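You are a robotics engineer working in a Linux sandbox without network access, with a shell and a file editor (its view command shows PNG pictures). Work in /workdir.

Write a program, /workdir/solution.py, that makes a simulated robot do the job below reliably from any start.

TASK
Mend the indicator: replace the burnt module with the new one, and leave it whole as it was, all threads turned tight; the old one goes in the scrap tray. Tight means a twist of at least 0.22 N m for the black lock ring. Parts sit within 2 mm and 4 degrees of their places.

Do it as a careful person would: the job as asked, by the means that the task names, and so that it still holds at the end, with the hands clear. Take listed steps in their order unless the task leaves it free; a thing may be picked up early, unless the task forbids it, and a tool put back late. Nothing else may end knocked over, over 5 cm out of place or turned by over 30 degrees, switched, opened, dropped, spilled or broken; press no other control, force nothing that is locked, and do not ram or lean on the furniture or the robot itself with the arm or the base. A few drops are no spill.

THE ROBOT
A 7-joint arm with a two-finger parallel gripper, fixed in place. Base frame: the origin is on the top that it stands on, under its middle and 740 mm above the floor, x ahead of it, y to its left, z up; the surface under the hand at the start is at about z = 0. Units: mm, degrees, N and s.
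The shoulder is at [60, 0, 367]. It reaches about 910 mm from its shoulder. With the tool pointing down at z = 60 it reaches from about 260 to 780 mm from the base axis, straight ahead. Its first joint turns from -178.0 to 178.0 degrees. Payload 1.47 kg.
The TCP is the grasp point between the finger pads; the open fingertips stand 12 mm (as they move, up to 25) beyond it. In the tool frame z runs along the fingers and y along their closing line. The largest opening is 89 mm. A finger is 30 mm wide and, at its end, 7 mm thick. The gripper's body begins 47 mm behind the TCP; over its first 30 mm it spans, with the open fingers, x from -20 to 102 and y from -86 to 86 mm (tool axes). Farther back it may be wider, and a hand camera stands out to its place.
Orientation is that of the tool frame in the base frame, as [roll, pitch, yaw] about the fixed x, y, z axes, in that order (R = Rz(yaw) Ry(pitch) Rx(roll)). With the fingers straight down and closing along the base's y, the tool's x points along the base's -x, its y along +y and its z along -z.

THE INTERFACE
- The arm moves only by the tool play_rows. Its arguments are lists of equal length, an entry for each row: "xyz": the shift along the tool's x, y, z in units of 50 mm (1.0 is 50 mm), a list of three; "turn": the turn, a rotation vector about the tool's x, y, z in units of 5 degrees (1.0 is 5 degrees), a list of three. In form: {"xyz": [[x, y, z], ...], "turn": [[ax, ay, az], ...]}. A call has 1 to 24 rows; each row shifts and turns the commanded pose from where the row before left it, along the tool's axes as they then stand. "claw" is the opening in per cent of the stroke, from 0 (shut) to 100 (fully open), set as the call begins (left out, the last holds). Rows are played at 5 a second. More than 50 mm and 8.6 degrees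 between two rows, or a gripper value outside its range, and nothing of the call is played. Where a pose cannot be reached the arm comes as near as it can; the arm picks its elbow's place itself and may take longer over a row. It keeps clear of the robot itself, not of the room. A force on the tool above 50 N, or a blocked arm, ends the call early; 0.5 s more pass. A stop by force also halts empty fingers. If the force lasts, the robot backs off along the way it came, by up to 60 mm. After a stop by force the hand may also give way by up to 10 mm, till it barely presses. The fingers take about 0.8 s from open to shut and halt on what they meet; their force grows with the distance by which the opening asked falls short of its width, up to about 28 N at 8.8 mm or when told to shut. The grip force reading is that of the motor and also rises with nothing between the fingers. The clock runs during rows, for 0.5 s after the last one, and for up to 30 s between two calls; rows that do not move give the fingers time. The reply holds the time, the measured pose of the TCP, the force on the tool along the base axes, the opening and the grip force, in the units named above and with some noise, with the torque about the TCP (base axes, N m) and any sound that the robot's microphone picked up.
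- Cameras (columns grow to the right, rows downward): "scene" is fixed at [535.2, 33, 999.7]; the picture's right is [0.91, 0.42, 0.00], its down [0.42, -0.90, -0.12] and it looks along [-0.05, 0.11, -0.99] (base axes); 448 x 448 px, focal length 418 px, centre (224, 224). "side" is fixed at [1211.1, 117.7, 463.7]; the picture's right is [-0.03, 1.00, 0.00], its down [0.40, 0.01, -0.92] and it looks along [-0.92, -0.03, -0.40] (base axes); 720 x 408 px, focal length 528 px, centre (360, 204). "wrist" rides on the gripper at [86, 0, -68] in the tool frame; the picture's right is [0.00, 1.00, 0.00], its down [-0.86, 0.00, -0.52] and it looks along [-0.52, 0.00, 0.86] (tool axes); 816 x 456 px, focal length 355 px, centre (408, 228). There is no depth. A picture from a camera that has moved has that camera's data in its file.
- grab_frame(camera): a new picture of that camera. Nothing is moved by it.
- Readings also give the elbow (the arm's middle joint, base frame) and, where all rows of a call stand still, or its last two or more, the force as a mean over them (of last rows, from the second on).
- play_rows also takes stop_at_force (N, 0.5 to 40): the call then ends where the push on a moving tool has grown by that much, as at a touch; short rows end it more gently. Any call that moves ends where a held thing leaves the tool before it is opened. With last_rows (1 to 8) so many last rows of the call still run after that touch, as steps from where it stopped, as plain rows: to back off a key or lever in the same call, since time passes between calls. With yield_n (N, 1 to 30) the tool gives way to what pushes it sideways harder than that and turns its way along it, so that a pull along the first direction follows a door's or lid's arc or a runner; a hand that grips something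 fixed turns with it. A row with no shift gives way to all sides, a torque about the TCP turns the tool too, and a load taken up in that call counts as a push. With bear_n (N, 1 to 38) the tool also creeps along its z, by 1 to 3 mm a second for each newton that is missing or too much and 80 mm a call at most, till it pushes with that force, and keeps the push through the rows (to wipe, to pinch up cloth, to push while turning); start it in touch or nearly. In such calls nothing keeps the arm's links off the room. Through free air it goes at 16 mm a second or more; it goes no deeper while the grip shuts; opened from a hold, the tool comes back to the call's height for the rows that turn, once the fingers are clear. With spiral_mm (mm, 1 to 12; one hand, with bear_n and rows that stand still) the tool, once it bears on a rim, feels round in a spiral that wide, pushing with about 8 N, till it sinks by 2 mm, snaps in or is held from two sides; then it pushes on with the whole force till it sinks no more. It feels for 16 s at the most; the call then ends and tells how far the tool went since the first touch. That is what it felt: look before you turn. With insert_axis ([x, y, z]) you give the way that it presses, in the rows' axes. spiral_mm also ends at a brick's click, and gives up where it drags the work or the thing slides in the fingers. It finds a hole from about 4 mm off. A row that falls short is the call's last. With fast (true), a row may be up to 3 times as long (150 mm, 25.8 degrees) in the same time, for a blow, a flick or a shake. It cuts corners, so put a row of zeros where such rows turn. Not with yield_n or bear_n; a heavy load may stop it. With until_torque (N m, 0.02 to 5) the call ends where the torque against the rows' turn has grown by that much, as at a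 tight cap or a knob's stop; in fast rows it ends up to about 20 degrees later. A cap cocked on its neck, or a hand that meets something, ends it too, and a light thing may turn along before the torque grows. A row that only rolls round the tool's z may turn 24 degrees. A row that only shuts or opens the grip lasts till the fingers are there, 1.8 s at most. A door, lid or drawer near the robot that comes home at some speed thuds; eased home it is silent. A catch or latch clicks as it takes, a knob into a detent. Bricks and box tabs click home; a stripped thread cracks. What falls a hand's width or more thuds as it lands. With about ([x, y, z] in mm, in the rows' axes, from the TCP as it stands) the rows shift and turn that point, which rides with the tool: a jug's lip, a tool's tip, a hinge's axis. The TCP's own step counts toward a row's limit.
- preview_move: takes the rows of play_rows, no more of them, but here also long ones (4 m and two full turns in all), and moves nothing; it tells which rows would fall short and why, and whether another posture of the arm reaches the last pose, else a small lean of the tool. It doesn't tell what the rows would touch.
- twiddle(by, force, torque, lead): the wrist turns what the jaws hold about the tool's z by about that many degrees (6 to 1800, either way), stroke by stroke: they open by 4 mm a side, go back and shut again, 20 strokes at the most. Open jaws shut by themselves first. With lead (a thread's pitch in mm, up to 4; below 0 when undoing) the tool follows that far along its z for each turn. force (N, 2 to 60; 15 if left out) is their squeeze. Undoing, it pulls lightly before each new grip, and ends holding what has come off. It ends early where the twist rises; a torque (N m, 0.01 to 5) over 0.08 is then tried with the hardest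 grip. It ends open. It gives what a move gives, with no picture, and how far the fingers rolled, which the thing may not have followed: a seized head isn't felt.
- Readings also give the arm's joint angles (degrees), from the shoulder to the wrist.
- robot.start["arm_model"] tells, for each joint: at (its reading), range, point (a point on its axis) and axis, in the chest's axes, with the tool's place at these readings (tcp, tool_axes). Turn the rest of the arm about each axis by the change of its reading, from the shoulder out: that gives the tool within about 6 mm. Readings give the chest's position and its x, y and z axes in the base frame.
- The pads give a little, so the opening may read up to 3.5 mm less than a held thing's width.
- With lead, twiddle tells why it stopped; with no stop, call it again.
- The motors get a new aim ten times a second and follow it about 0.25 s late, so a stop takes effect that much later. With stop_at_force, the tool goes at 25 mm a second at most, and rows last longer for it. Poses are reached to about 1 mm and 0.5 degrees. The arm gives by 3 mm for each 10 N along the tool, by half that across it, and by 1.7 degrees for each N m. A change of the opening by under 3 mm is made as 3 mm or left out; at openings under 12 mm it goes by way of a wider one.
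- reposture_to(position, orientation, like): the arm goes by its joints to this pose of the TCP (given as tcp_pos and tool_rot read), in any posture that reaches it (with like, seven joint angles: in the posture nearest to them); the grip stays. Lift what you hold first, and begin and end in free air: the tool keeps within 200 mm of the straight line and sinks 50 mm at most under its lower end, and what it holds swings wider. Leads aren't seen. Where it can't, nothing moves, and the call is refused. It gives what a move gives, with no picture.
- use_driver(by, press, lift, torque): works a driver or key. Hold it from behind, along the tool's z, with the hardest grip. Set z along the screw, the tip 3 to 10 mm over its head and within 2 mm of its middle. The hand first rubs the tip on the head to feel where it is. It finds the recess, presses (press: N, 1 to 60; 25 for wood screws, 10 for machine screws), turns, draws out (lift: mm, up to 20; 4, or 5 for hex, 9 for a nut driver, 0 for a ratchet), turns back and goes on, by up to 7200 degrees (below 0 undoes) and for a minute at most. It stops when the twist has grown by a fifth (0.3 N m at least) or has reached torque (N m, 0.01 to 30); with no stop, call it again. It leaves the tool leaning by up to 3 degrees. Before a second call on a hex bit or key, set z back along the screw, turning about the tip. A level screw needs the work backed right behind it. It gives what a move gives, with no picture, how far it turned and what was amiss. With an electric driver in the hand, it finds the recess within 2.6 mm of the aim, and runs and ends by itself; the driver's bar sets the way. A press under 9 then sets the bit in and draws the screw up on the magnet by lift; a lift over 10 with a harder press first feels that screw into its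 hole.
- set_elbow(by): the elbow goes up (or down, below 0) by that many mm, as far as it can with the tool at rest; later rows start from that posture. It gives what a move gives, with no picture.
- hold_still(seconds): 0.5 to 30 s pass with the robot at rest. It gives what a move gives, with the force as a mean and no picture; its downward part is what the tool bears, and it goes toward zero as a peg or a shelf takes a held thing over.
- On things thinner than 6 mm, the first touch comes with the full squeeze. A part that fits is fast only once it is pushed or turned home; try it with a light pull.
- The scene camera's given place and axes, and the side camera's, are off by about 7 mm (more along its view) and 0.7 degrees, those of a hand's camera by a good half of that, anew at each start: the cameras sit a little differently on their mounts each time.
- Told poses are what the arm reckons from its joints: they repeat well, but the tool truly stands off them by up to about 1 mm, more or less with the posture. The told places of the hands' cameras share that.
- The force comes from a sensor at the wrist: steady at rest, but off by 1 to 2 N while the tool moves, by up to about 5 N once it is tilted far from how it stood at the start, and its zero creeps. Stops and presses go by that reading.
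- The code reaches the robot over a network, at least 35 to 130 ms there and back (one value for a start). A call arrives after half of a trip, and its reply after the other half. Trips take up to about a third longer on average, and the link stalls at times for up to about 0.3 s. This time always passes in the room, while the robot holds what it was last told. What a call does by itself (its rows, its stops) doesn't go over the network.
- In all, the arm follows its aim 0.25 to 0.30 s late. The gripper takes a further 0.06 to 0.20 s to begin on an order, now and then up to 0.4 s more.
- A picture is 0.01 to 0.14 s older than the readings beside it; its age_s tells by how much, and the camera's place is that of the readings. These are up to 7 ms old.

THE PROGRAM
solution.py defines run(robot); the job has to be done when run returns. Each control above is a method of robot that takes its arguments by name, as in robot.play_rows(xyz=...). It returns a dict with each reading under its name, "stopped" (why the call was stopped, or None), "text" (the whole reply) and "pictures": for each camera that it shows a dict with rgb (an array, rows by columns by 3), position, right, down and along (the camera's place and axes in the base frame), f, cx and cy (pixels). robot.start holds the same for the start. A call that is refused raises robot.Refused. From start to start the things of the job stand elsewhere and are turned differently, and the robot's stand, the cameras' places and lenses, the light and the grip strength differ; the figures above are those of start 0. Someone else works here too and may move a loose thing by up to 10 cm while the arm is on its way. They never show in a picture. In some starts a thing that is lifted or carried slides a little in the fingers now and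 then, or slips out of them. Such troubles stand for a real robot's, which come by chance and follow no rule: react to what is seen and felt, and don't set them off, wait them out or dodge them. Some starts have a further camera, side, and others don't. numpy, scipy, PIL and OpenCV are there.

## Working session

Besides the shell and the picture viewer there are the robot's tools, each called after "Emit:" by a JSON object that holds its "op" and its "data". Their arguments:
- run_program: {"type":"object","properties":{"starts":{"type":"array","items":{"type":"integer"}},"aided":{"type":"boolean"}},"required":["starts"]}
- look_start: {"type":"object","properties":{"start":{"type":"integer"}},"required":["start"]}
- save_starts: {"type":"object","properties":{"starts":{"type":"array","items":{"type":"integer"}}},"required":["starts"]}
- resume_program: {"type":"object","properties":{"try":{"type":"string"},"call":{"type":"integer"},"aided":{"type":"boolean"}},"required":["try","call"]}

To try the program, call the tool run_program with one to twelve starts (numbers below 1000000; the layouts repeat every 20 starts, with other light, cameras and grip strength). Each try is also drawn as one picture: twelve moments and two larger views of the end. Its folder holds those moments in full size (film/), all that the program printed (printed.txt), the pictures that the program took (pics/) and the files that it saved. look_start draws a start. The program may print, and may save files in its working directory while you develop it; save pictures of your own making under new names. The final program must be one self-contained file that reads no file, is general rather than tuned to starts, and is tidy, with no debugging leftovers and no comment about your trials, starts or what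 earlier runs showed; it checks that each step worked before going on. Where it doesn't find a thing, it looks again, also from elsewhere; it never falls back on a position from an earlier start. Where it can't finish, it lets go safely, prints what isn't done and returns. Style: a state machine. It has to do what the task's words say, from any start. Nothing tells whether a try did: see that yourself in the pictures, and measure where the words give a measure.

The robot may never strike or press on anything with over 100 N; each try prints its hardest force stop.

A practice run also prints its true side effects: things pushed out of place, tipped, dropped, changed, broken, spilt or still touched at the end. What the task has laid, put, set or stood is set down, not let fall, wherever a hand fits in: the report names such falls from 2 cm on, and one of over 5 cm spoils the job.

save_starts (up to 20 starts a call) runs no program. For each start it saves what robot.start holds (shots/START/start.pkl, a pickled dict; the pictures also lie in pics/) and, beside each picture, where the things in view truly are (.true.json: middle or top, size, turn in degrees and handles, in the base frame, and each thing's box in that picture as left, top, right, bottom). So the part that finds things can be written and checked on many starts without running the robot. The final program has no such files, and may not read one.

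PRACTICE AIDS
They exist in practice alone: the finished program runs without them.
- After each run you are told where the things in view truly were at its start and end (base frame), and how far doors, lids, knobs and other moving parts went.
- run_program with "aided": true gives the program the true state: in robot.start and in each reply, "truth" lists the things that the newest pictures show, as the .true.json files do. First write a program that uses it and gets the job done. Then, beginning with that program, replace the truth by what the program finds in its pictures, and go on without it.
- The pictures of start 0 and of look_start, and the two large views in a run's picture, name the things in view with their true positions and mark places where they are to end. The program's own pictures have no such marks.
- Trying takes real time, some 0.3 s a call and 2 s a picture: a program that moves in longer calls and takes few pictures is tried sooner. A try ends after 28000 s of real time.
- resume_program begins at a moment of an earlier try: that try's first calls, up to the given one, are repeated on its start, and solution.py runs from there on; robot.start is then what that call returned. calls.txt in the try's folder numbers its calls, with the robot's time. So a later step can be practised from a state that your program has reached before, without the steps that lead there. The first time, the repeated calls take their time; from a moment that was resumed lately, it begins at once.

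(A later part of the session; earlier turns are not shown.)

```bash
cd /workdir; cat src/e_hand.py; cat dev/x_drop.py; cat dev/rec.py; ls runs | tail -30
```

```text
# ---------------------------------------------------------------- the hand

def finger_points(width):
    return box_points(finger_boxes(width, fingertip(width)), 7.5)


def righting(lean):
    """The pitch at which a part stands upright whose axis is lean in the tool frame."""
    return float(np.degrees(np.arctan2(lean[0], -lean[2])))


class Hand:
    """Takes the gripper and its load about, clear of all that stands on the bench.

    offset and lean are the middle and the axis of the load in the tool frame; barred lists poses that the arm failed to take."""

    CRUISE, PITCHES = 55.0, (-30.0, 55.0)

    def __init__(self, arm, bench):
        self.arm, self.bench = arm, bench
        self.load = self.offset = self.lean = None
        self.barred = []

    def load_pose(self):
        return self.arm.pos + self.arm.rot @ self.offset, self.arm.rot @ self.lean

    def hold(self, part, centre, axis):
        arm = self.arm
        self.load, self.offset, self.lean = part, (centre - arm.pos) @ arm.rot, axis @ arm.rot
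        arm.held_width, part.centre = arm.width, None

    def lose(self):
        """Notes that the load lies somewhere under the hand."""
        self.load.centre, self.load.axis = self.bench.resting(self.load, self.load_pose()[0]), UP
        self.load = self.arm.held_width = None

    def outline(self):
        """Points of the fingers and the load, in the tool frame."""
        fingers = finger_points(self.arm.width)
        return fingers if self.load is None else np.vstack([fingers, self.load.hull(self.offset, self.lean)])

    def room(self, points, pos, rot, margin, without=None):
        """How far points of the tool frame are above what stands within margin of them."""
        world = pos + points @ rot.T
        return (world[:, 2] - self.bench.top(world, margin, without)).min()

    def safe_level(self, poses):
        """The lowest height at which the hand may pass through poses."""
        points, level = np.vstack([BODY, self.outline()]), 0.0
        for pos, heading, pitch in poses:
            world = at(pos, 0.0) + points @ attitude(heading, pitch).T
            level = max(level, (np.maximum(self.bench.top(world, 10.0) + 12.0, self.CRUISE) - world[:, 2]).max())
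        return level

    def above(self, pos, heading, pitch):
        """The lowest place over pos that is safe even if the arm misses it by a little."""
        return at(pos, max(pos[2], self.safe_level([(pos + 4.0 * direction(way), heading, pitch) for way in (45, 135, 225, 315)])))

    def attainable(self, pos, heading, pitch):
        """Whether the arm can come down to a pose from a safe height."""
        return all(apart(pos, place) > 15.0 or abs(wrap(heading - way)) + abs(pitch - slant) > 12.0 for place, way, slant in self.barred) \
            and within_reach(self.above(pos, heading, pitch), heading, pitch)

    def rise(self, level):
        arm = self.arm
        if level > arm.pos[2] + 1.0:
            arm.move(at(arm.pos, level), arm.heading, arm.pitch, step=15.0)

    def way_level(self, start, end):
        return self.safe_level([start, *route(start, end, 12.0)])

    def travel(self, pos, heading, pitch):
        """Goes up as far as the way needs, across and down."""
        arm = self.arm
        level = self.way_level(arm.pose, (pos, heading, pitch))
        self.rise(level)
        arm.move(at(pos, max(level, pos[2])), heading, pitch)
        if level > pos[2] + 1.0:
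            arm.move(pos, heading, pitch, step=15.0)

    def hover(self, pos, heading, pitch):
        """Goes to pos, or as little above it as is safe; by way of the lamp to unfold the arm or to spare it a climb."""
        arm, lamp = self.arm, self.bench.lamp.pose
        pos = self.above(pos, heading, pitch)
        if np.linalg.norm([*(arm.pos - pos), wrap(arm.heading - heading), arm.pitch - pitch]) < 2.0:
            return
        goal, hub = (pos, heading, pitch), (self.above(at(lamp, 0.0), radial(lamp), 0.0), radial(lamp), 0.0)
        climb = self.way_level(arm.pose, goal) - max(self.way_level(arm.pose, hub), self.way_level(hub, goal))
        if arm.skew > 32.0 or climb > 60.0:
            self.travel(*hub)
        if arm.skew > 28.0:
            arm.unfold(radial(lamp))
        self.travel(*goal)
        if np.linalg.norm(arm.pos - pos) > 6.0:
            self.barred.append(goal)
            raise Trouble('the arm does not get there')

    def vantage(self, point, distance, wish, shun=None):
        """A free pose that points at point from about that distance, with a heading near wish and unlike shun."""
        options = product(range(-180, 180, 15), range(-30, 41, 10))
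        for swing, pitch in sorted(options, key=lambda option: abs(option[0]) + 9.0 * abs(option[1])):
            heading = wish + swing
            pos = point - distance * attitude(heading, pitch)[:, 2]
            if within_reach(pos, heading, pitch) and (shun is None or abs(wrap(heading - shun)) > 35.0):
                free = self.above(pos, heading, pitch)
                if free[2] < pos[2] + 60.0 and self.attainable(pos, heading, pitch):
                    return free, heading, pitch
        raise Trouble('there is no way to look there')

    def grip_pose(self, part, wish):
        """A free pose and an opening to take a part with, so that it can be set down as upright as may be."""
        flat = abs(part.axis[2]) > np.cos(np.radians(6.0))
        options = []
        for heading in wish + np.arange(-180.0, 180.0, 15.0) if flat else bearing(part.axis) + np.array([0.0, 180.0]):
            square = righting(part.axis @ attitude(heading))
            for pitch in (*range(-30, 51, 10), *([] if flat or not -30.0 < square < 50.0 else [square])):
                needed = righting(part.axis @ attitude(heading, pitch))
                possible = np.clip(needed, *self.PITCHES)
                cost = abs(wrap(heading - wish)) / 8.0 + abs(pitch) + 1.2 * abs(possible) + 3.0 * abs(needed - possible)
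                options += [(cost + 2.0 * lift + 14.0 - gap, heading, pitch, lift, 2.0 * part.shape.radius + gap)
                            for lift, gap in product((0.0, 2.0, 4.0, 6.0), (14.0, 7.0))]
        for _, heading, pitch, lift, opening in sorted(options):
            rot = attitude(heading, pitch)
            bite = part.bite if part.axis @ rot[:, 2] < -0.8 else 6.0
            pos = part.centre + (bite - fingertip(part.width)) * rot[:, 2] + lift * UP
            fingers = box_points(finger_boxes(opening, fingertip(part.width)), 7.5)
            if within_reach(pos, heading, pitch) and self.room(fingers, pos, rot, 1.5, part) > 0.8 \
                    and self.room(BODY, pos, rot, 8.0) > 8.0 and self.attainable(pos, heading, pitch):
                return pos, heading, pitch, opening
        raise Trouble('the fingers do not get at it')

    def put_pose(self, spots, wish):
        """A free pose at which the load stands on one of spots, which are ranked."""
        upright = np.clip(righting(self.lean), *self.PITCHES)
        outline, fingers = self.outline(), finger_points(2.0 * self.load.shape.radius + 14.0)
        options = product(range(len(spots)), range(-90, 91, 30), (0, -10, 10, -20, 20), (10.0, 3.0))
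        for rank, swing, slant, margin in sorted(options, key=lambda option: np.abs(option) @ (1.0, 0.5, 25.0, -50.0)):
            spot, heading, pitch = spots[rank], wish + swing, upright + slant
            rot = attitude(heading, pitch)
            pos = at(spot - rot @ self.offset, self.bench.floor(spot) - (outline @ rot[2]).min())
            if within_reach(pos, heading, pitch) and self.room(fingers, pos, rot, margin) > -1.0 \
                    and self.room(BODY, pos, rot, 10.0) > 10.0 and self.attainable(pos, heading, pitch):
                return pos, heading, pitch
        raise Trouble('there is no room to set it down')

    def reach_in(self, pos, heading, pitch):
        """Lowers the open fingers round a part."""
        arm = self.arm
        self.hover(pos, heading, pitch)
        if arm.feel(pos + 1.5 * UP - arm.pos, 5.0, 4.0):
            raise Trouble('the fingers land on something')
        arm.settle(pos, heading, pitch)

    def squeeze(self, part):
        self.arm.shut()
        width = self.arm.width
        if not part.width - 3.0 < width < 2.0 * part.shape.radius + 2.0:
            self.arm.open(width + 10.0)
            raise Trouble(f'the fingers shut at {width:.0f} mm')

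    def lower(self, pos, heading, pitch):
        """Lowers the load till it touches; tells whether that is where it should."""
        arm = self.arm
        self.hover(pos, heading, pitch)
        touched = arm.feel((pos[2] + 7.0 - arm.pos[2]) * UP, 4.0, 4.0) or arm.feel(-14.0 * UP, 3.0, 1.0)
        return touched and arm.pos[2] < pos[2] + 8.0

    def release(self):
        arm, part = self.arm, self.load
        part.centre, part.axis = self.load_pose()
        self.load = None
        arm.open(2.0 * part.shape.radius + 14.0)
        self.clear()

    def clear(self):
        self.rise(self.safe_level([self.arm.pose]))

def _hook(j):
    rng=np.random.default_rng(int(abs(j.arm.pos[0]*1000+j.arm.pos[1]*77))); done=set()
    def wrap_state(state, chance):
        f=j.handlers[state]
        def g():
            arm, hand, part=j.arm, j.hand, j.part
            if (part,state) in done or j.goal is not state: return f()
            done.add((part,state))
            if rng.uniform()>chance: return f()
            j.setbacks=0
            if state is State.SEAT: j.offered.add(part)
            xy=at(j.lamp.pose,0)+rng.uniform(8,48)*direction(rng.uniform(0,360))
            heading=radial(xy); hand.hover(xy-at(attitude(heading)@hand.offset,0), heading, 0.0)
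            arm.move(arm.pos+rng.uniform(0,8)*UP, heading)
            c=hand.load_pose()[0]; arm.open(2*part.shape.radius+14); arm.rest(); arm.rest()
            j.robot.grab_frame(camera='wrist')
            _log('DROP', part.name, state.name, 'from', c, 'local', j.lamp.local(j.lamp.pose,c), '->', _t(part))
            raise Dropped('provoked')
        j.handlers[state]=g
    wrap_state(State.SEAT, 0.7); wrap_state(State.PARK, 0.25); wrap_state(State.SCRAP, 0.5)
_HOOKS.append(_hook)


# ---- development recorder (not part of the final program)
import pickle as _pk, time as _tm
np.set_printoptions(precision=2, suppress=True, linewidth=200)
_TRUE={'new module':'new module','burnt module':'burnt module','reflector':'reflector cup','diffuser':'white diffuser','dome':'amber dome','lock ring':'black lock ring'}
_S=dict(n=0, truth={}, job=None, clock=0.0, tag='', reply=None, save=True, frame=None)
def _t(part):
    t=_S['truth'].get(_TRUE[part.name]); return t and (t['centre'], 'tilt', t['tilt'], 'yaw', t['yaw'])
_LOG=open('log.txt','w')
def _log(*a): _print('%6.1f'%_S['clock'], *a, file=_LOG, flush=True)
_print=print
def print(*a): _log('!!', *a); _print('%.0f'%_S['clock'], *a)
class _Robot:
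    def __init__(s, r): s.r=r; s.start=r.start; s.Refused=r.Refused
    def __getattr__(s, name):
        f=getattr(s.r, name)
        def call(**kw):
            r=f(**kw); _S['clock']=r.get('clock', _S['clock'])
            if name=='grab_frame': _S['truth']={t['name']:t for t in r.get('truth', [])}; _S['frame']=r['pictures'][kw['camera']]
            else: _S['reply']=r
            st=r.get('stopped')
            if st and 'asked' not in st: _log('   STOP', name, st[:200], r.get('tcp_pos'), r.get('ft_force'))
            for k,v in r.items():
                if ('sound' in k or 'heard' in k) and v: _log('   SOUND', k, v)
            return r
        return call
def _wrap(cls, name, after=None, before=None):
    f=getattr(cls, name)
    def g(self, *a, **k):
        m=before(self, *a, **k) if before else None
        r=f(self, *a, **k)
        if after: after(self, r, m, *a, **k)
        return r
    setattr(cls, name, g)
def _look(self, v, m):
    _S['n']+=1; j=_S['job']; p=dict(_S['frame']); rgb=p.pop('rgb'); v.n=_S['n']
    if _S['save']:
        held=j.hand.load and (j.hand.load.name, *j.hand.load_pose())
        _pk.dump(dict(pic=p, png=cv2.imencode('.png', np.asarray(rgb))[1], eye=v.told_eye, pos=v.hand[0], rot=v.hand[1], width=v.hand[2], mount=self.mount, truth=_S['truth'], held=held,
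                      parts={q.name:(q.centre,q.axis) for q in j.parts}, lamp=j.lamp.pose), open('shot_%03d_%s.pkl'%(_S['n'], _S['tag']), 'wb'))
_wrap(Eyes, 'look', _look)
def _state(name):
    def b(j):
        p=j.agenda[0][0].name.replace(' ','') if j.agenda else ''
        _S['tag']=name+'_'+p; _log(name.upper(), p, 'q', np.round(_S['reply']['joint angles']) if _S['reply'] else '')
    _wrap(Job, name, None, b)
for _n in 'survey unscrew locate pick park scrap seat tighten verify leave'.split(): _state(_n)
_wrap(Lamp, 'calibrate', lambda s, r, m, *a: _log('  cal', r[0], 'score %.2f'%r[1], s.pose, _t(s.dome)))
_J=[]
_wrap(Finder, 'judge', lambda s, r, m, *a: _J.append(r))
def _study(s, r, m, part, *a):
    b=max(_J, key=first); _log('  study', part.name, 'like %.2f/%.2f n%d'%(max(x[0] for x in _J[:2]), b[0], len(_J)), 'raw', b[1], 'tilt %.1f'%tilt(b[2]), '->', r[1][1], '#%d'%_S['n'], 'T', _t(part)); _J.clear()
_wrap(Finder, 'examine', _study, lambda *a: _J.clear())
_wrap(Arm, 'unfold', lambda s, r, m, *a: _log('  unfold', m, '->', np.round(s.joints)), lambda s, *a: np.round(s.joints))
_wrap(Finder, 'take_hold', lambda s, r, m, part, c: _log('  hold', part.name, s.hand.load_pose()[0], 'd', s.hand.load_pose()[0]-c, 'tcp', s.arm.pos, 'h %.1f p %.1f w %.1f'%(s.arm.heading, s.arm.pitch, s.arm.width), '#%d'%_S['n'], 'T', _t(part)))
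_wrap(Finder, 'shows', lambda s, r, m, part: _log('  shows', part.name, r, '%.2f'%_J[-1][0], _J[-1][1]-part.centre, '#%d'%_S['n'], 'T', _t(part)))
_wrap(Finder, 'check_load', lambda s, r, m: _log('  load', s.hand.load_pose()[0], 'moved', s.hand.offset-m[0], 'lean %.1f>%.1f'%(righting(m[1]), righting(s.hand.lean)), 'w', s.arm.width, '#%d'%_S['n'], 'T', _t(s.hand.load)), lambda s: (s.hand.offset, s.hand.lean))
_wrap(Finder, 'find_tray', lambda s, r, m, t: _log('  tray', t.name, t.pose, 'T', (_S['truth'].get(t.name) or {}).get('centre')))
def _feel(s, r, m, shift, *a):
    h=_S['job'].hand; x=''
    if h.load is not None:
        c=h.load_pose()[0]; x='foot %.1f'%(c[2]-h.load.shape.height/2)
        if apart(c, _S['job'].lamp.pose)<5: x+=' off %s'%((c-_S['job'].home(h.load))@turned(s.heading*UP))[:2]
    _log('  feel %.1f'%shift[2], r, s.pos, 'p %.1f'%s.pitch, _S['reply']['ft_force'], x)
_wrap(Arm, 'feel', _feel)
_wrap(Job, 'turn_ring', lambda s, r, m, *a, **k: a[0]!=1.5 and _log('  turn', a, k, r, 'by %.1f'%wrap(m-s.arm.heading), s.arm.pos, _S['reply']['ft_force'], 'Tz', s.arm.twist, 'w', s.arm.width), lambda s, *a, **k: s.arm.heading)
_TW=[]
_wrap(Job, 'turn_ring', lambda s, r, m, *a, **k: a[0]==1.5 and _TW.append(s.arm.twist))
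def _yaw(s):
    s.robot.grab_frame(camera='wrist'); return _t(s.ring)
_wrap(Job, 'turn_tight', lambda s, r, m, *a: (_log('  tight', a, r, _TW, 'from', m, 'to', _yaw(s)), _TW.clear()), lambda s, *a: _yaw(s))
_HOOKS=[]
def run(robot):
    j=_S['job']=Job(_Robot(robot))
    for h in _HOOKS: h(j)
    j.run(); _log('end; setbacks', j.setbacks, 'cpu %.0f'%_tm.process_time())
032_start224
032_start226
032_start228
032_start230
032_start232
032_start235
032_start238
032_start239
032_start252
032_start255
033_start102
033_start201
033_start203
033_start208
033_start212
033_start228
034_start102
034_start201
034_start203
034_start208
034_start212
034_start228
035_start240
035_start241
035_start243
035_start247
035_start249
035_start251
035_start254
035_start257
```

```bash
cd /workdir; cat dev/t_id.py dev/cases.py dev/lib.py; cat dev/ed.py; grep -n -A14 "DROP lock ring" runs/035_start254/log.txt | cut -c1-230 | head -50
```

```text
exec(open('/workdir/dev/cases.py').read())
k=int(sys.argv[1]); mode=sys.argv[2]; rng=np.random.default_rng(k); out=[]
for i,(run,name,fs,c,t,line) in enumerate(cases()):
    if i%2!=k: continue
    F,p,V=world(name,fs)
    if not all(v.sees(c) for v in V): continue
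    lamp=apart(c,F.bench.lamp.pose)<10
    t0=time.time()
    if mode=='near': r=F.identify(p,V,c+at(rng.normal(0,1,2),0),UP)
    elif mode=='wild':
        if lamp and i%8>1: continue
        ax=direction(rng.uniform(0,360),rng.uniform(0,180)); r=F.identify(p,V,at(c+at(rng.normal(0,8,2),0),c[2]),ax)
    elif mode=='single':
        if lamp: continue
        r=F.guess(p,V[:1],c+at(rng.normal(0,6,2),0),22.0,4)
    bad=np.linalg.norm(r[1]-c)>(2.2 if mode!='single' else 8) or abs(tilt(r[2])-t)>6
    out.append(bad)
    if bad: print(run,name,'lamp' if lamp else 'mat',os.path.basename(fs[1])[5:8],'%.2f'%r[0],r[1]-c,'tilt %.0f true %d'%(tilt(r[2]),t),'%.1fs'%(time.time()-t0),flush=True)
print(mode,sum(out),'of',len(out))
exec(open('/workdir/dev/lib.py').read())
import re
def cases(pat='runs/0[2-9]*/log.txt'):
    for f in sorted(f for f in glob.glob(pat) if f[5:8] not in ('026','027','028','029')):
        for line in open(f):
            m=re.search(r"study (.*) like .* #(\d+) T \(\[(.*)\], 'tilt', (\d+)", line)
            if m:
                n=int(m.group(2)); d=os.path.dirname(f)
                fs=[glob.glob(f'{d}/shot_{k:03d}_*') for k in (n-1,n)]
                if all(fs): yield d[5:], m.group(1), [x[0] for x in fs], np.array(eval(m.group(3)),float), int(m.group(4)), line
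def world(name, fs):
    V=load(fs[0])+load(fs[1]); d=V[1].d
    parts=lamp_parts(); P={p.name:p for p in parts}
    for n,(c,a) in d['parts'].items(): P[n].centre,P[n].axis=c,a
    lamp=Lamp(P['dome']); lamp.pose=d['lamp']; trays=(Tray('scrap tray','red'),Tray('spares tray','yellow'))
    for t in trays:
        x=d['truth'].get(t.name)
        if x: t.pose=np.array([*x['centre'][:2],x['yaw']],float)
    b=Bench(lamp,trays,parts); b.carved[:]=0; b.relief[:]=0
    F=Finder.__new__(Finder); F.bench=b
    return F,P[name],V
import glob, json, sys, os, pickle, time
for f in sorted(glob.glob('/workdir/src/*.py')): exec(compile(open(f).read(), f, 'exec'))
np.set_printoptions(precision=2,suppress=True,linewidth=180)
def pic(path):
    c=json.load(open(path.replace('.png','.json')))
    c={k:(np.array(v) if isinstance(v,list) else v) for k,v in c.items()}
    c['rgb']=cv2.cvtColor(cv2.imread(path),cv2.COLOR_BGR2RGB); return c
def wview(path, width=88.8, mount=None):
    p=pic(path); right,down,along=p['right'],p['down'],p['along']
    rot=np.stack([-0.519*along-0.855*down,right,0.855*along-0.519*down],1)
    v=View(p,None,(p['position']-rot@np.array([86.4,0,-67.7]),rot,width)); v.label=os.path.basename(path)
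    if mount is not None: v.remount(mount)
    return v
def load(pat, mount=None):
    out=[]
    for f in sorted(glob.glob(pat)):
        d=pickle.load(open(f,'rb'))
        if 'png' in d: d['pic']['rgb']=cv2.imdecode(d['png'],1)
        v=View(d['pic'],d.get('eye'),(d['pos'],d['rot'],d['width']) if d['pic']['rgb'].shape[1]==816 else None)
        m=d.get('mount') if mount is None else mount
        if m is not None and v.hand is not None: v.remount(m)
        v.truth=d['truth']; v.label=os.path.basename(f)[5:-4]; v.d=d; out.append(v)
    return out
def overlay(v, P, box=None, k=3, col=(255,0,255), im=None, pad=25, gamma=.8):
    uv=v.project(P)
    if box is None: box=(int(max(0,uv[:,0].min()-pad)),int(max(0,uv[:,1].min()-pad)),int(uv[:,0].max()+pad),int(uv[:,1].max()+pad))
    if im is None: im=crop(v,box,k,gamma)
    for u in ((uv-box[:2]+.5)*k-.5): cv2.circle(im,(int(round(u[0])),int(round(u[1]))),0 if k<3 else 1,col,-1)
    return im
def crop(v,box,k=2,gamma=.8):
    im=cv2.resize((255*(v.rgb[box[1]:box[3],box[0]:box[2]]/255)**gamma).astype(np.uint8),None,fx=k,fy=k,interpolation=cv2.INTER_CUBIC if k>=1 else cv2.INTER_AREA)
    cv2.putText(im,getattr(v,'label',''),(3,12),0,.4,(255,255,0),1); return im
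def sheet(ims, cols, path='/tmp/a.png'):
    w=max(i.shape[1] for i in ims); h=max(i.shape[0] for i in ims); M=np.zeros((h*((len(ims)+cols-1)//cols),w*min(cols,len(ims)),3),np.uint8)
    for k,i in enumerate(ims): M[k//cols*h:k//cols*h+i.shape[0],k%cols*w:k%cols*w+i.shape[1]]=i
    cv2.imwrite(path,M[...,::-1])
TRUE={'new module':'new module','burnt module':'burnt module','reflector':'reflector cup','diffuser':'white diffuser','dome':'amber dome','lock ring':'black lock ring'}
PART=dict(zip(('new','burnt','refl','diff','dome','ring'),lamp_parts()))
def sub(path, old, new):
    s=open(path).read()
    assert s.count(old)==1, (path, old, s.count(old))
    open(path,'w').write(s.replace(old,new))
def between(path, a, b, new):
    s=open(path).read(); i=s.index(a); j=len(s) if b is None else s.index(b, i)
    open(path,'w').write(s[:i]+new+s[j:])
A,B,C,D,E,F,G=('src/'+n+'.py' for n in 'a_arm b_view c_shape d_bench e_hand f_find g_job'.split())
19: 137.2 DROP lock ring PARK from [481.95 -52.39 108.2 ] local [ 32.27  27.92 108.2 ] -> ([538.0, -12.0, 14.0], 'tilt', 168, 'yaw', -78.0)
20- 137.2 !! park: provoked
21- 137.2 LOCATE lockring q [-12.  14.   5. 138.  -2.  28.   2.]
22- 146.4   study lock ring like 0.00/0.56 n44 raw [446.44 -76.96  14.14] tilt 2.3 -> [446.44 -76.96  14.14] #12 T ([538.0, -12.0, 14.0], 'tilt', 168, 'yaw', -78.0)
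23- 175.0   study lock ring like 0.00/0.60 n44 raw [439.75 -80.67  23.18] tilt 22.3 -> [439.75 -80.67  23.18] #14 T ([538.0, -12.0, 14.0], 'tilt', 168, 'yaw', -78.0)
24- 175.0 PICK lockring q [-18.  17.   6. 145.  -5.  18.  -0.]
25- 206.2   feel -81.1 False [430.  -87.5  40. ] p 49.8 [2.5, -0.3, -1.6] 
26- 211.8 !! pick: the fingers shut at 54 mm
27- 211.8 LOCATE lockring q [-104.   70.   48.  155.  -10.  -19.  -98.]
28- 232.2   unfold [ 16.  23. -23. 142.  30.  19. -22.] -> [-10. -14.  -2. 129.  -0.  64.   0.]
29- 235.9   study lock ring like 0.66/0.69 n44 raw [442.39 -78.87  22.08] tilt 22.0 -> [442.39 -78.87  22.08] #16 T ([538.0, -12.0, 14.0], 'tilt', 168, 'yaw', -78.0)
30- 235.9 PICK lockring q [-10.  15.  -2. 146.   2.  19.  -1.]
31- 235.9 !! pick: the fingers do not get at it
32- 235.9 LOCATE lockring q [-10.  15.  -2. 146.   2.  19.  -1.]
33- 262.1   study lock ring like 0.69/0.69 n44 raw [442.04 -79.38  22.76] tilt 23.2 -> [442.04 -79.38  22.76] #18 T ([538.0, -12.0, 14.0], 'tilt', 168, 'yaw', -78.0)
```

```bash
cd /workdir; for s in 240 241 243 247 249 251 254 257; do echo == $s; grep -E "DROP|!!" runs/035_start$s/log.txt | cut -c1-200 | uniq -f1 | head -24; done
```

```text
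== 240
 310.2 DROP new module SEAT from [446.97  21.97  66.2 ] local [ -3.57 -47.44  66.2 ] -> ([445.0, -22.0, 7.0], 'tilt', 0, 'yaw', -160.0)
 310.2 !! seat: provoked
 371.8 !! the new module has to be taken again
 438.2 DROP reflector SEAT from [425.73  32.82  82.8 ] local [-24.78 -36.51  82.8 ] -> ([391.0, -25.0, 12.0], 'tilt', 0, 'yaw', 174.0)
 438.2 !! seat: provoked
 590.6 DROP dome SEAT from [424.36  71.35 111.8 ] local [-26.01   2.01 111.8 ] -> ([359.0, 83.0, 24.0], 'tilt', 157, 'yaw', 33.0)
 590.6 !! seat: provoked
 734.4 !! the dome has to be taken again
 805.7 DROP lock ring SEAT from [460.11  68.43 114.  ] local [  9.72  -1.02 114.  ] -> ([458.0, 68.0, 73.0], 'tilt', 45, 'yaw', -30.0)
 805.7 !! seat: provoked
1063.4 !! the indicator is mended
== 241
 369.0 DROP reflector SEAT from [ 391.4  -368.11   83.6 ] local [-8.18  1.43 83.6 ] -> ([273.0, -291.0, 12.0], 'tilt', 0, 'yaw', -24.0)
 369.0 !! seat: provoked
 484.2 DROP diffuser SEAT from [ 387.55 -360.69   96.75] local [-12.09   8.83  96.75] -> ([333.0, -235.0, 8.0], 'tilt', 180, 'yaw', 50.0)
 484.2 !! seat: provoked
 767.6 !! pick: the fingers do not get at it
1250.9 !! not done: seat the diffuser
1250.9 !! not done: seat the dome
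1250.9 !! not done: seat the lock ring
1250.9 !! not done: the lock ring is not seen to be home and tight
== 243
 143.4 DROP lock ring PARK from [509.86  63.81 108.8 ] local [-39.84  -5.92 108.8 ] -> ([444.0, 58.0, 8.0], 'tilt', 180, 'yaw', -150.0)
 143.4 !! park: provoked
 274.1 DROP reflector PARK from [561.03  95.56  90.1 ] local [11.25 25.95 90.1 ] -> ([611.0, 211.0, 12.0], 'tilt', 0, 'yaw', 163.0)
 274.1 !! park: provoked
 470.9 DROP diffuser SEAT from [586.67  45.81  92.75] local [ 37.01 -23.74  92.75] -> ([647.0, 13.0, 8.0], 'tilt', 180, 'yaw', -48.0)
 470.9 !! seat: provoked
 573.2 !! the diffuser has to be taken again
 698.8 !! park: it slipped out of the fingers
 772.4 !! the diffuser has to be taken again
 998.5 DROP lock ring SEAT from [546.83 100.4  125.16] local [ -2.96  30.76 125.16] -> ([556.0, 193.0, 8.0], 'tilt', 0, 'yaw', -112.0)
 998.5 !! seat: provoked
1064.8 !! pick: the fingers shut at 48 mm
1255.3 !! pick: the fingers shut at 54 mm
1296.8 !! pick: the fingers do not get at it
1725.2 !! the indicator is mended
== 247
 449.9 DROP dome SEAT from [537.57 122.8  116.  ] local [ 37.37   2.86 116.  ] -> ([635.0, 149.0, 22.0], 'tilt', 96, 'yaw', -54.0)
 449.9 !! seat: provoked
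 559.5 !! the dome has to be taken again
 638.7 DROP lock ring SEAT from [489.53 139.41 109.5 ] local [-10.81  19.06 109.5 ] -> ([440.0, 223.0, 8.0], 'tilt', 180, 'yaw', 84.0)
 638.7 !! seat: provoked
 667.7 !! pick: the fingers do not get at it
1003.7 !! pick: the fingers shut at 54 mm
1048.3 !! pick: the fingers do not get at it
1452.4 !! pick: the fingers shut at 54 mm
1494.2 !! pick: the fingers do not get at it
2019.8 !! not done: park the lock ring
2019.8 !! not done: seat the dome
2019.8 !! not done: seat the lock ring
2019.8 !! not done: the lock ring is not seen to be home and tight
== 249
 399.1 DROP diffuser SEAT from [294.18 448.31  93.35] local [ -2.24 -14.9   93.35] -> ([354.0, 445.0, 8.0], 'tilt', 180, 'yaw', -45.0)
 399.1 !! seat: provoked
 493.9 !! the diffuser has to be taken again
 614.1 !! pick: the fingers shut at 22 mm
 664.2 !! pick: the fingers shut at 25 mm
 713.1 !! pick: the fingers shut at 22 mm
 761.5 !! pick: the fingers shut at 25 mm
 807.6 !! pick: the fingers shut at 24 mm
 897.4 !! pick: the fingers shut at 25 mm
 944.6 !! pick: the fingers shut at 26 mm
 991.2 !! pick: the fingers shut at 22 mm
1163.3 !! the diffuser has to be taken again
1338.6 DROP lock ring SEAT from [285.66 441.8  114.5 ] local [ -8.82  -6.43 114.5 ] -> ([284.0, 444.0, 73.0], 'tilt', 44, 'yaw', 59.0)
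1338.6 !! seat: provoked
1368.3 !! pick: the fingers do not get at it
2594.7 !! not done: park the lock ring
2594.7 !! not done: seat the dome
2594.7 !! not done: seat the lock ring
2594.7 !! not done: the lock ring is not seen to be home and tight
== 251
 169.1 DROP dome PARK from [462.32 -50.94 113.5 ] local [ 11.58 -20.17 113.5 ] -> ([534.0, -133.0, 22.0], 'tilt', 96, 'yaw', -167.0)
 169.1 !! park: provoked
 290.8 DROP burnt module SCRAP from [482.41   2.14  69.8 ] local [32.08 32.76 69.8 ] -> ([473.0, 34.0, 7.0], 'tilt', 0, 'yaw', -170.0)
 290.8 !! scrap: provoked
 323.1 !! scrap: it slipped out of the fingers
 343.6 !! pick: the fingers do not get at it
 434.9 !! pick: the fingers shut at 0 mm
 459.4 !! pick: the fingers do not get at it
 787.4 !! not done: scrap the burnt module
 787.4 !! not done: seat the new module
 787.4 !! not done: seat the reflector
 787.4 !! not done: seat the diffuser
 787.4 !! not done: seat the dome
 787.4 !! not done: seat the lock ring
 787.4 !! not done: the lock ring is not seen to be home and tight
== 254
 137.2 DROP lock ring PARK from [481.95 -52.39 108.2 ] local [ 32.27  27.92 108.2 ] -> ([538.0, -12.0, 14.0], 'tilt', 168, 'yaw', -78.0)
 137.2 !! park: provoked
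 211.8 !! pick: the fingers shut at 54 mm
 235.9 !! pick: the fingers do not get at it
 292.0 !! pick: the fingers shut at 54 mm
 307.5 !! pick: the fingers do not get at it
 450.3 !! pick: the fingers shut at 54 mm
 570.6 !! pick: the fingers do not get at it
 683.6 !! pick: the fingers shut at 54 mm
 698.9 !! pick: the fingers do not get at it
 784.8 !! pick: the fingers shut at 54 mm
 800.2 !! pick: the fingers do not get at it
 916.9 !! pick: the fingers shut at 54 mm
1090.4 !! pick: the fingers do not get at it
1150.5 !! pick: the fingers shut at 54 mm
1158.3 !! not done: park the lock ring
1158.3 !! not done: park the dome
1158.3 !! not done: park the diffuser
1158.3 !! not done: park the reflector
1158.3 !! not done: scrap the burnt module
1158.3 !! not done: seat the new module
1158.3 !! not done: seat the reflector
1158.3 !! not done: seat the diffuser
1158.3 !! not done: seat the dome
== 257
 256.7 DROP reflector PARK from [410.71  11.3   81.4 ] local [ 9.44 -7.93 81.4 ] -> None
 256.7 !! park: provoked
 318.3 DROP burnt module SCRAP from [396.27 -25.1   67.3 ] local [ -4.86 -44.38  67.3 ] -> ([420.0, -161.0, 11.0], 'tilt', 90, 'yaw', 100.0)
 318.3 !! scrap: provoked
 461.5 !! locate: the burnt module is nowhere to be seen
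 847.8 !! not done: scrap the burnt module
 847.8 !! not done: seat the new module
 847.8 !! not done: seat the reflector
 847.8 !! not done: seat the diffuser
 847.8 !! not done: seat the dome
 847.8 !! not done: seat the lock ring
 847.8 !! not done: the lock ring is not seen to be home and tight
```

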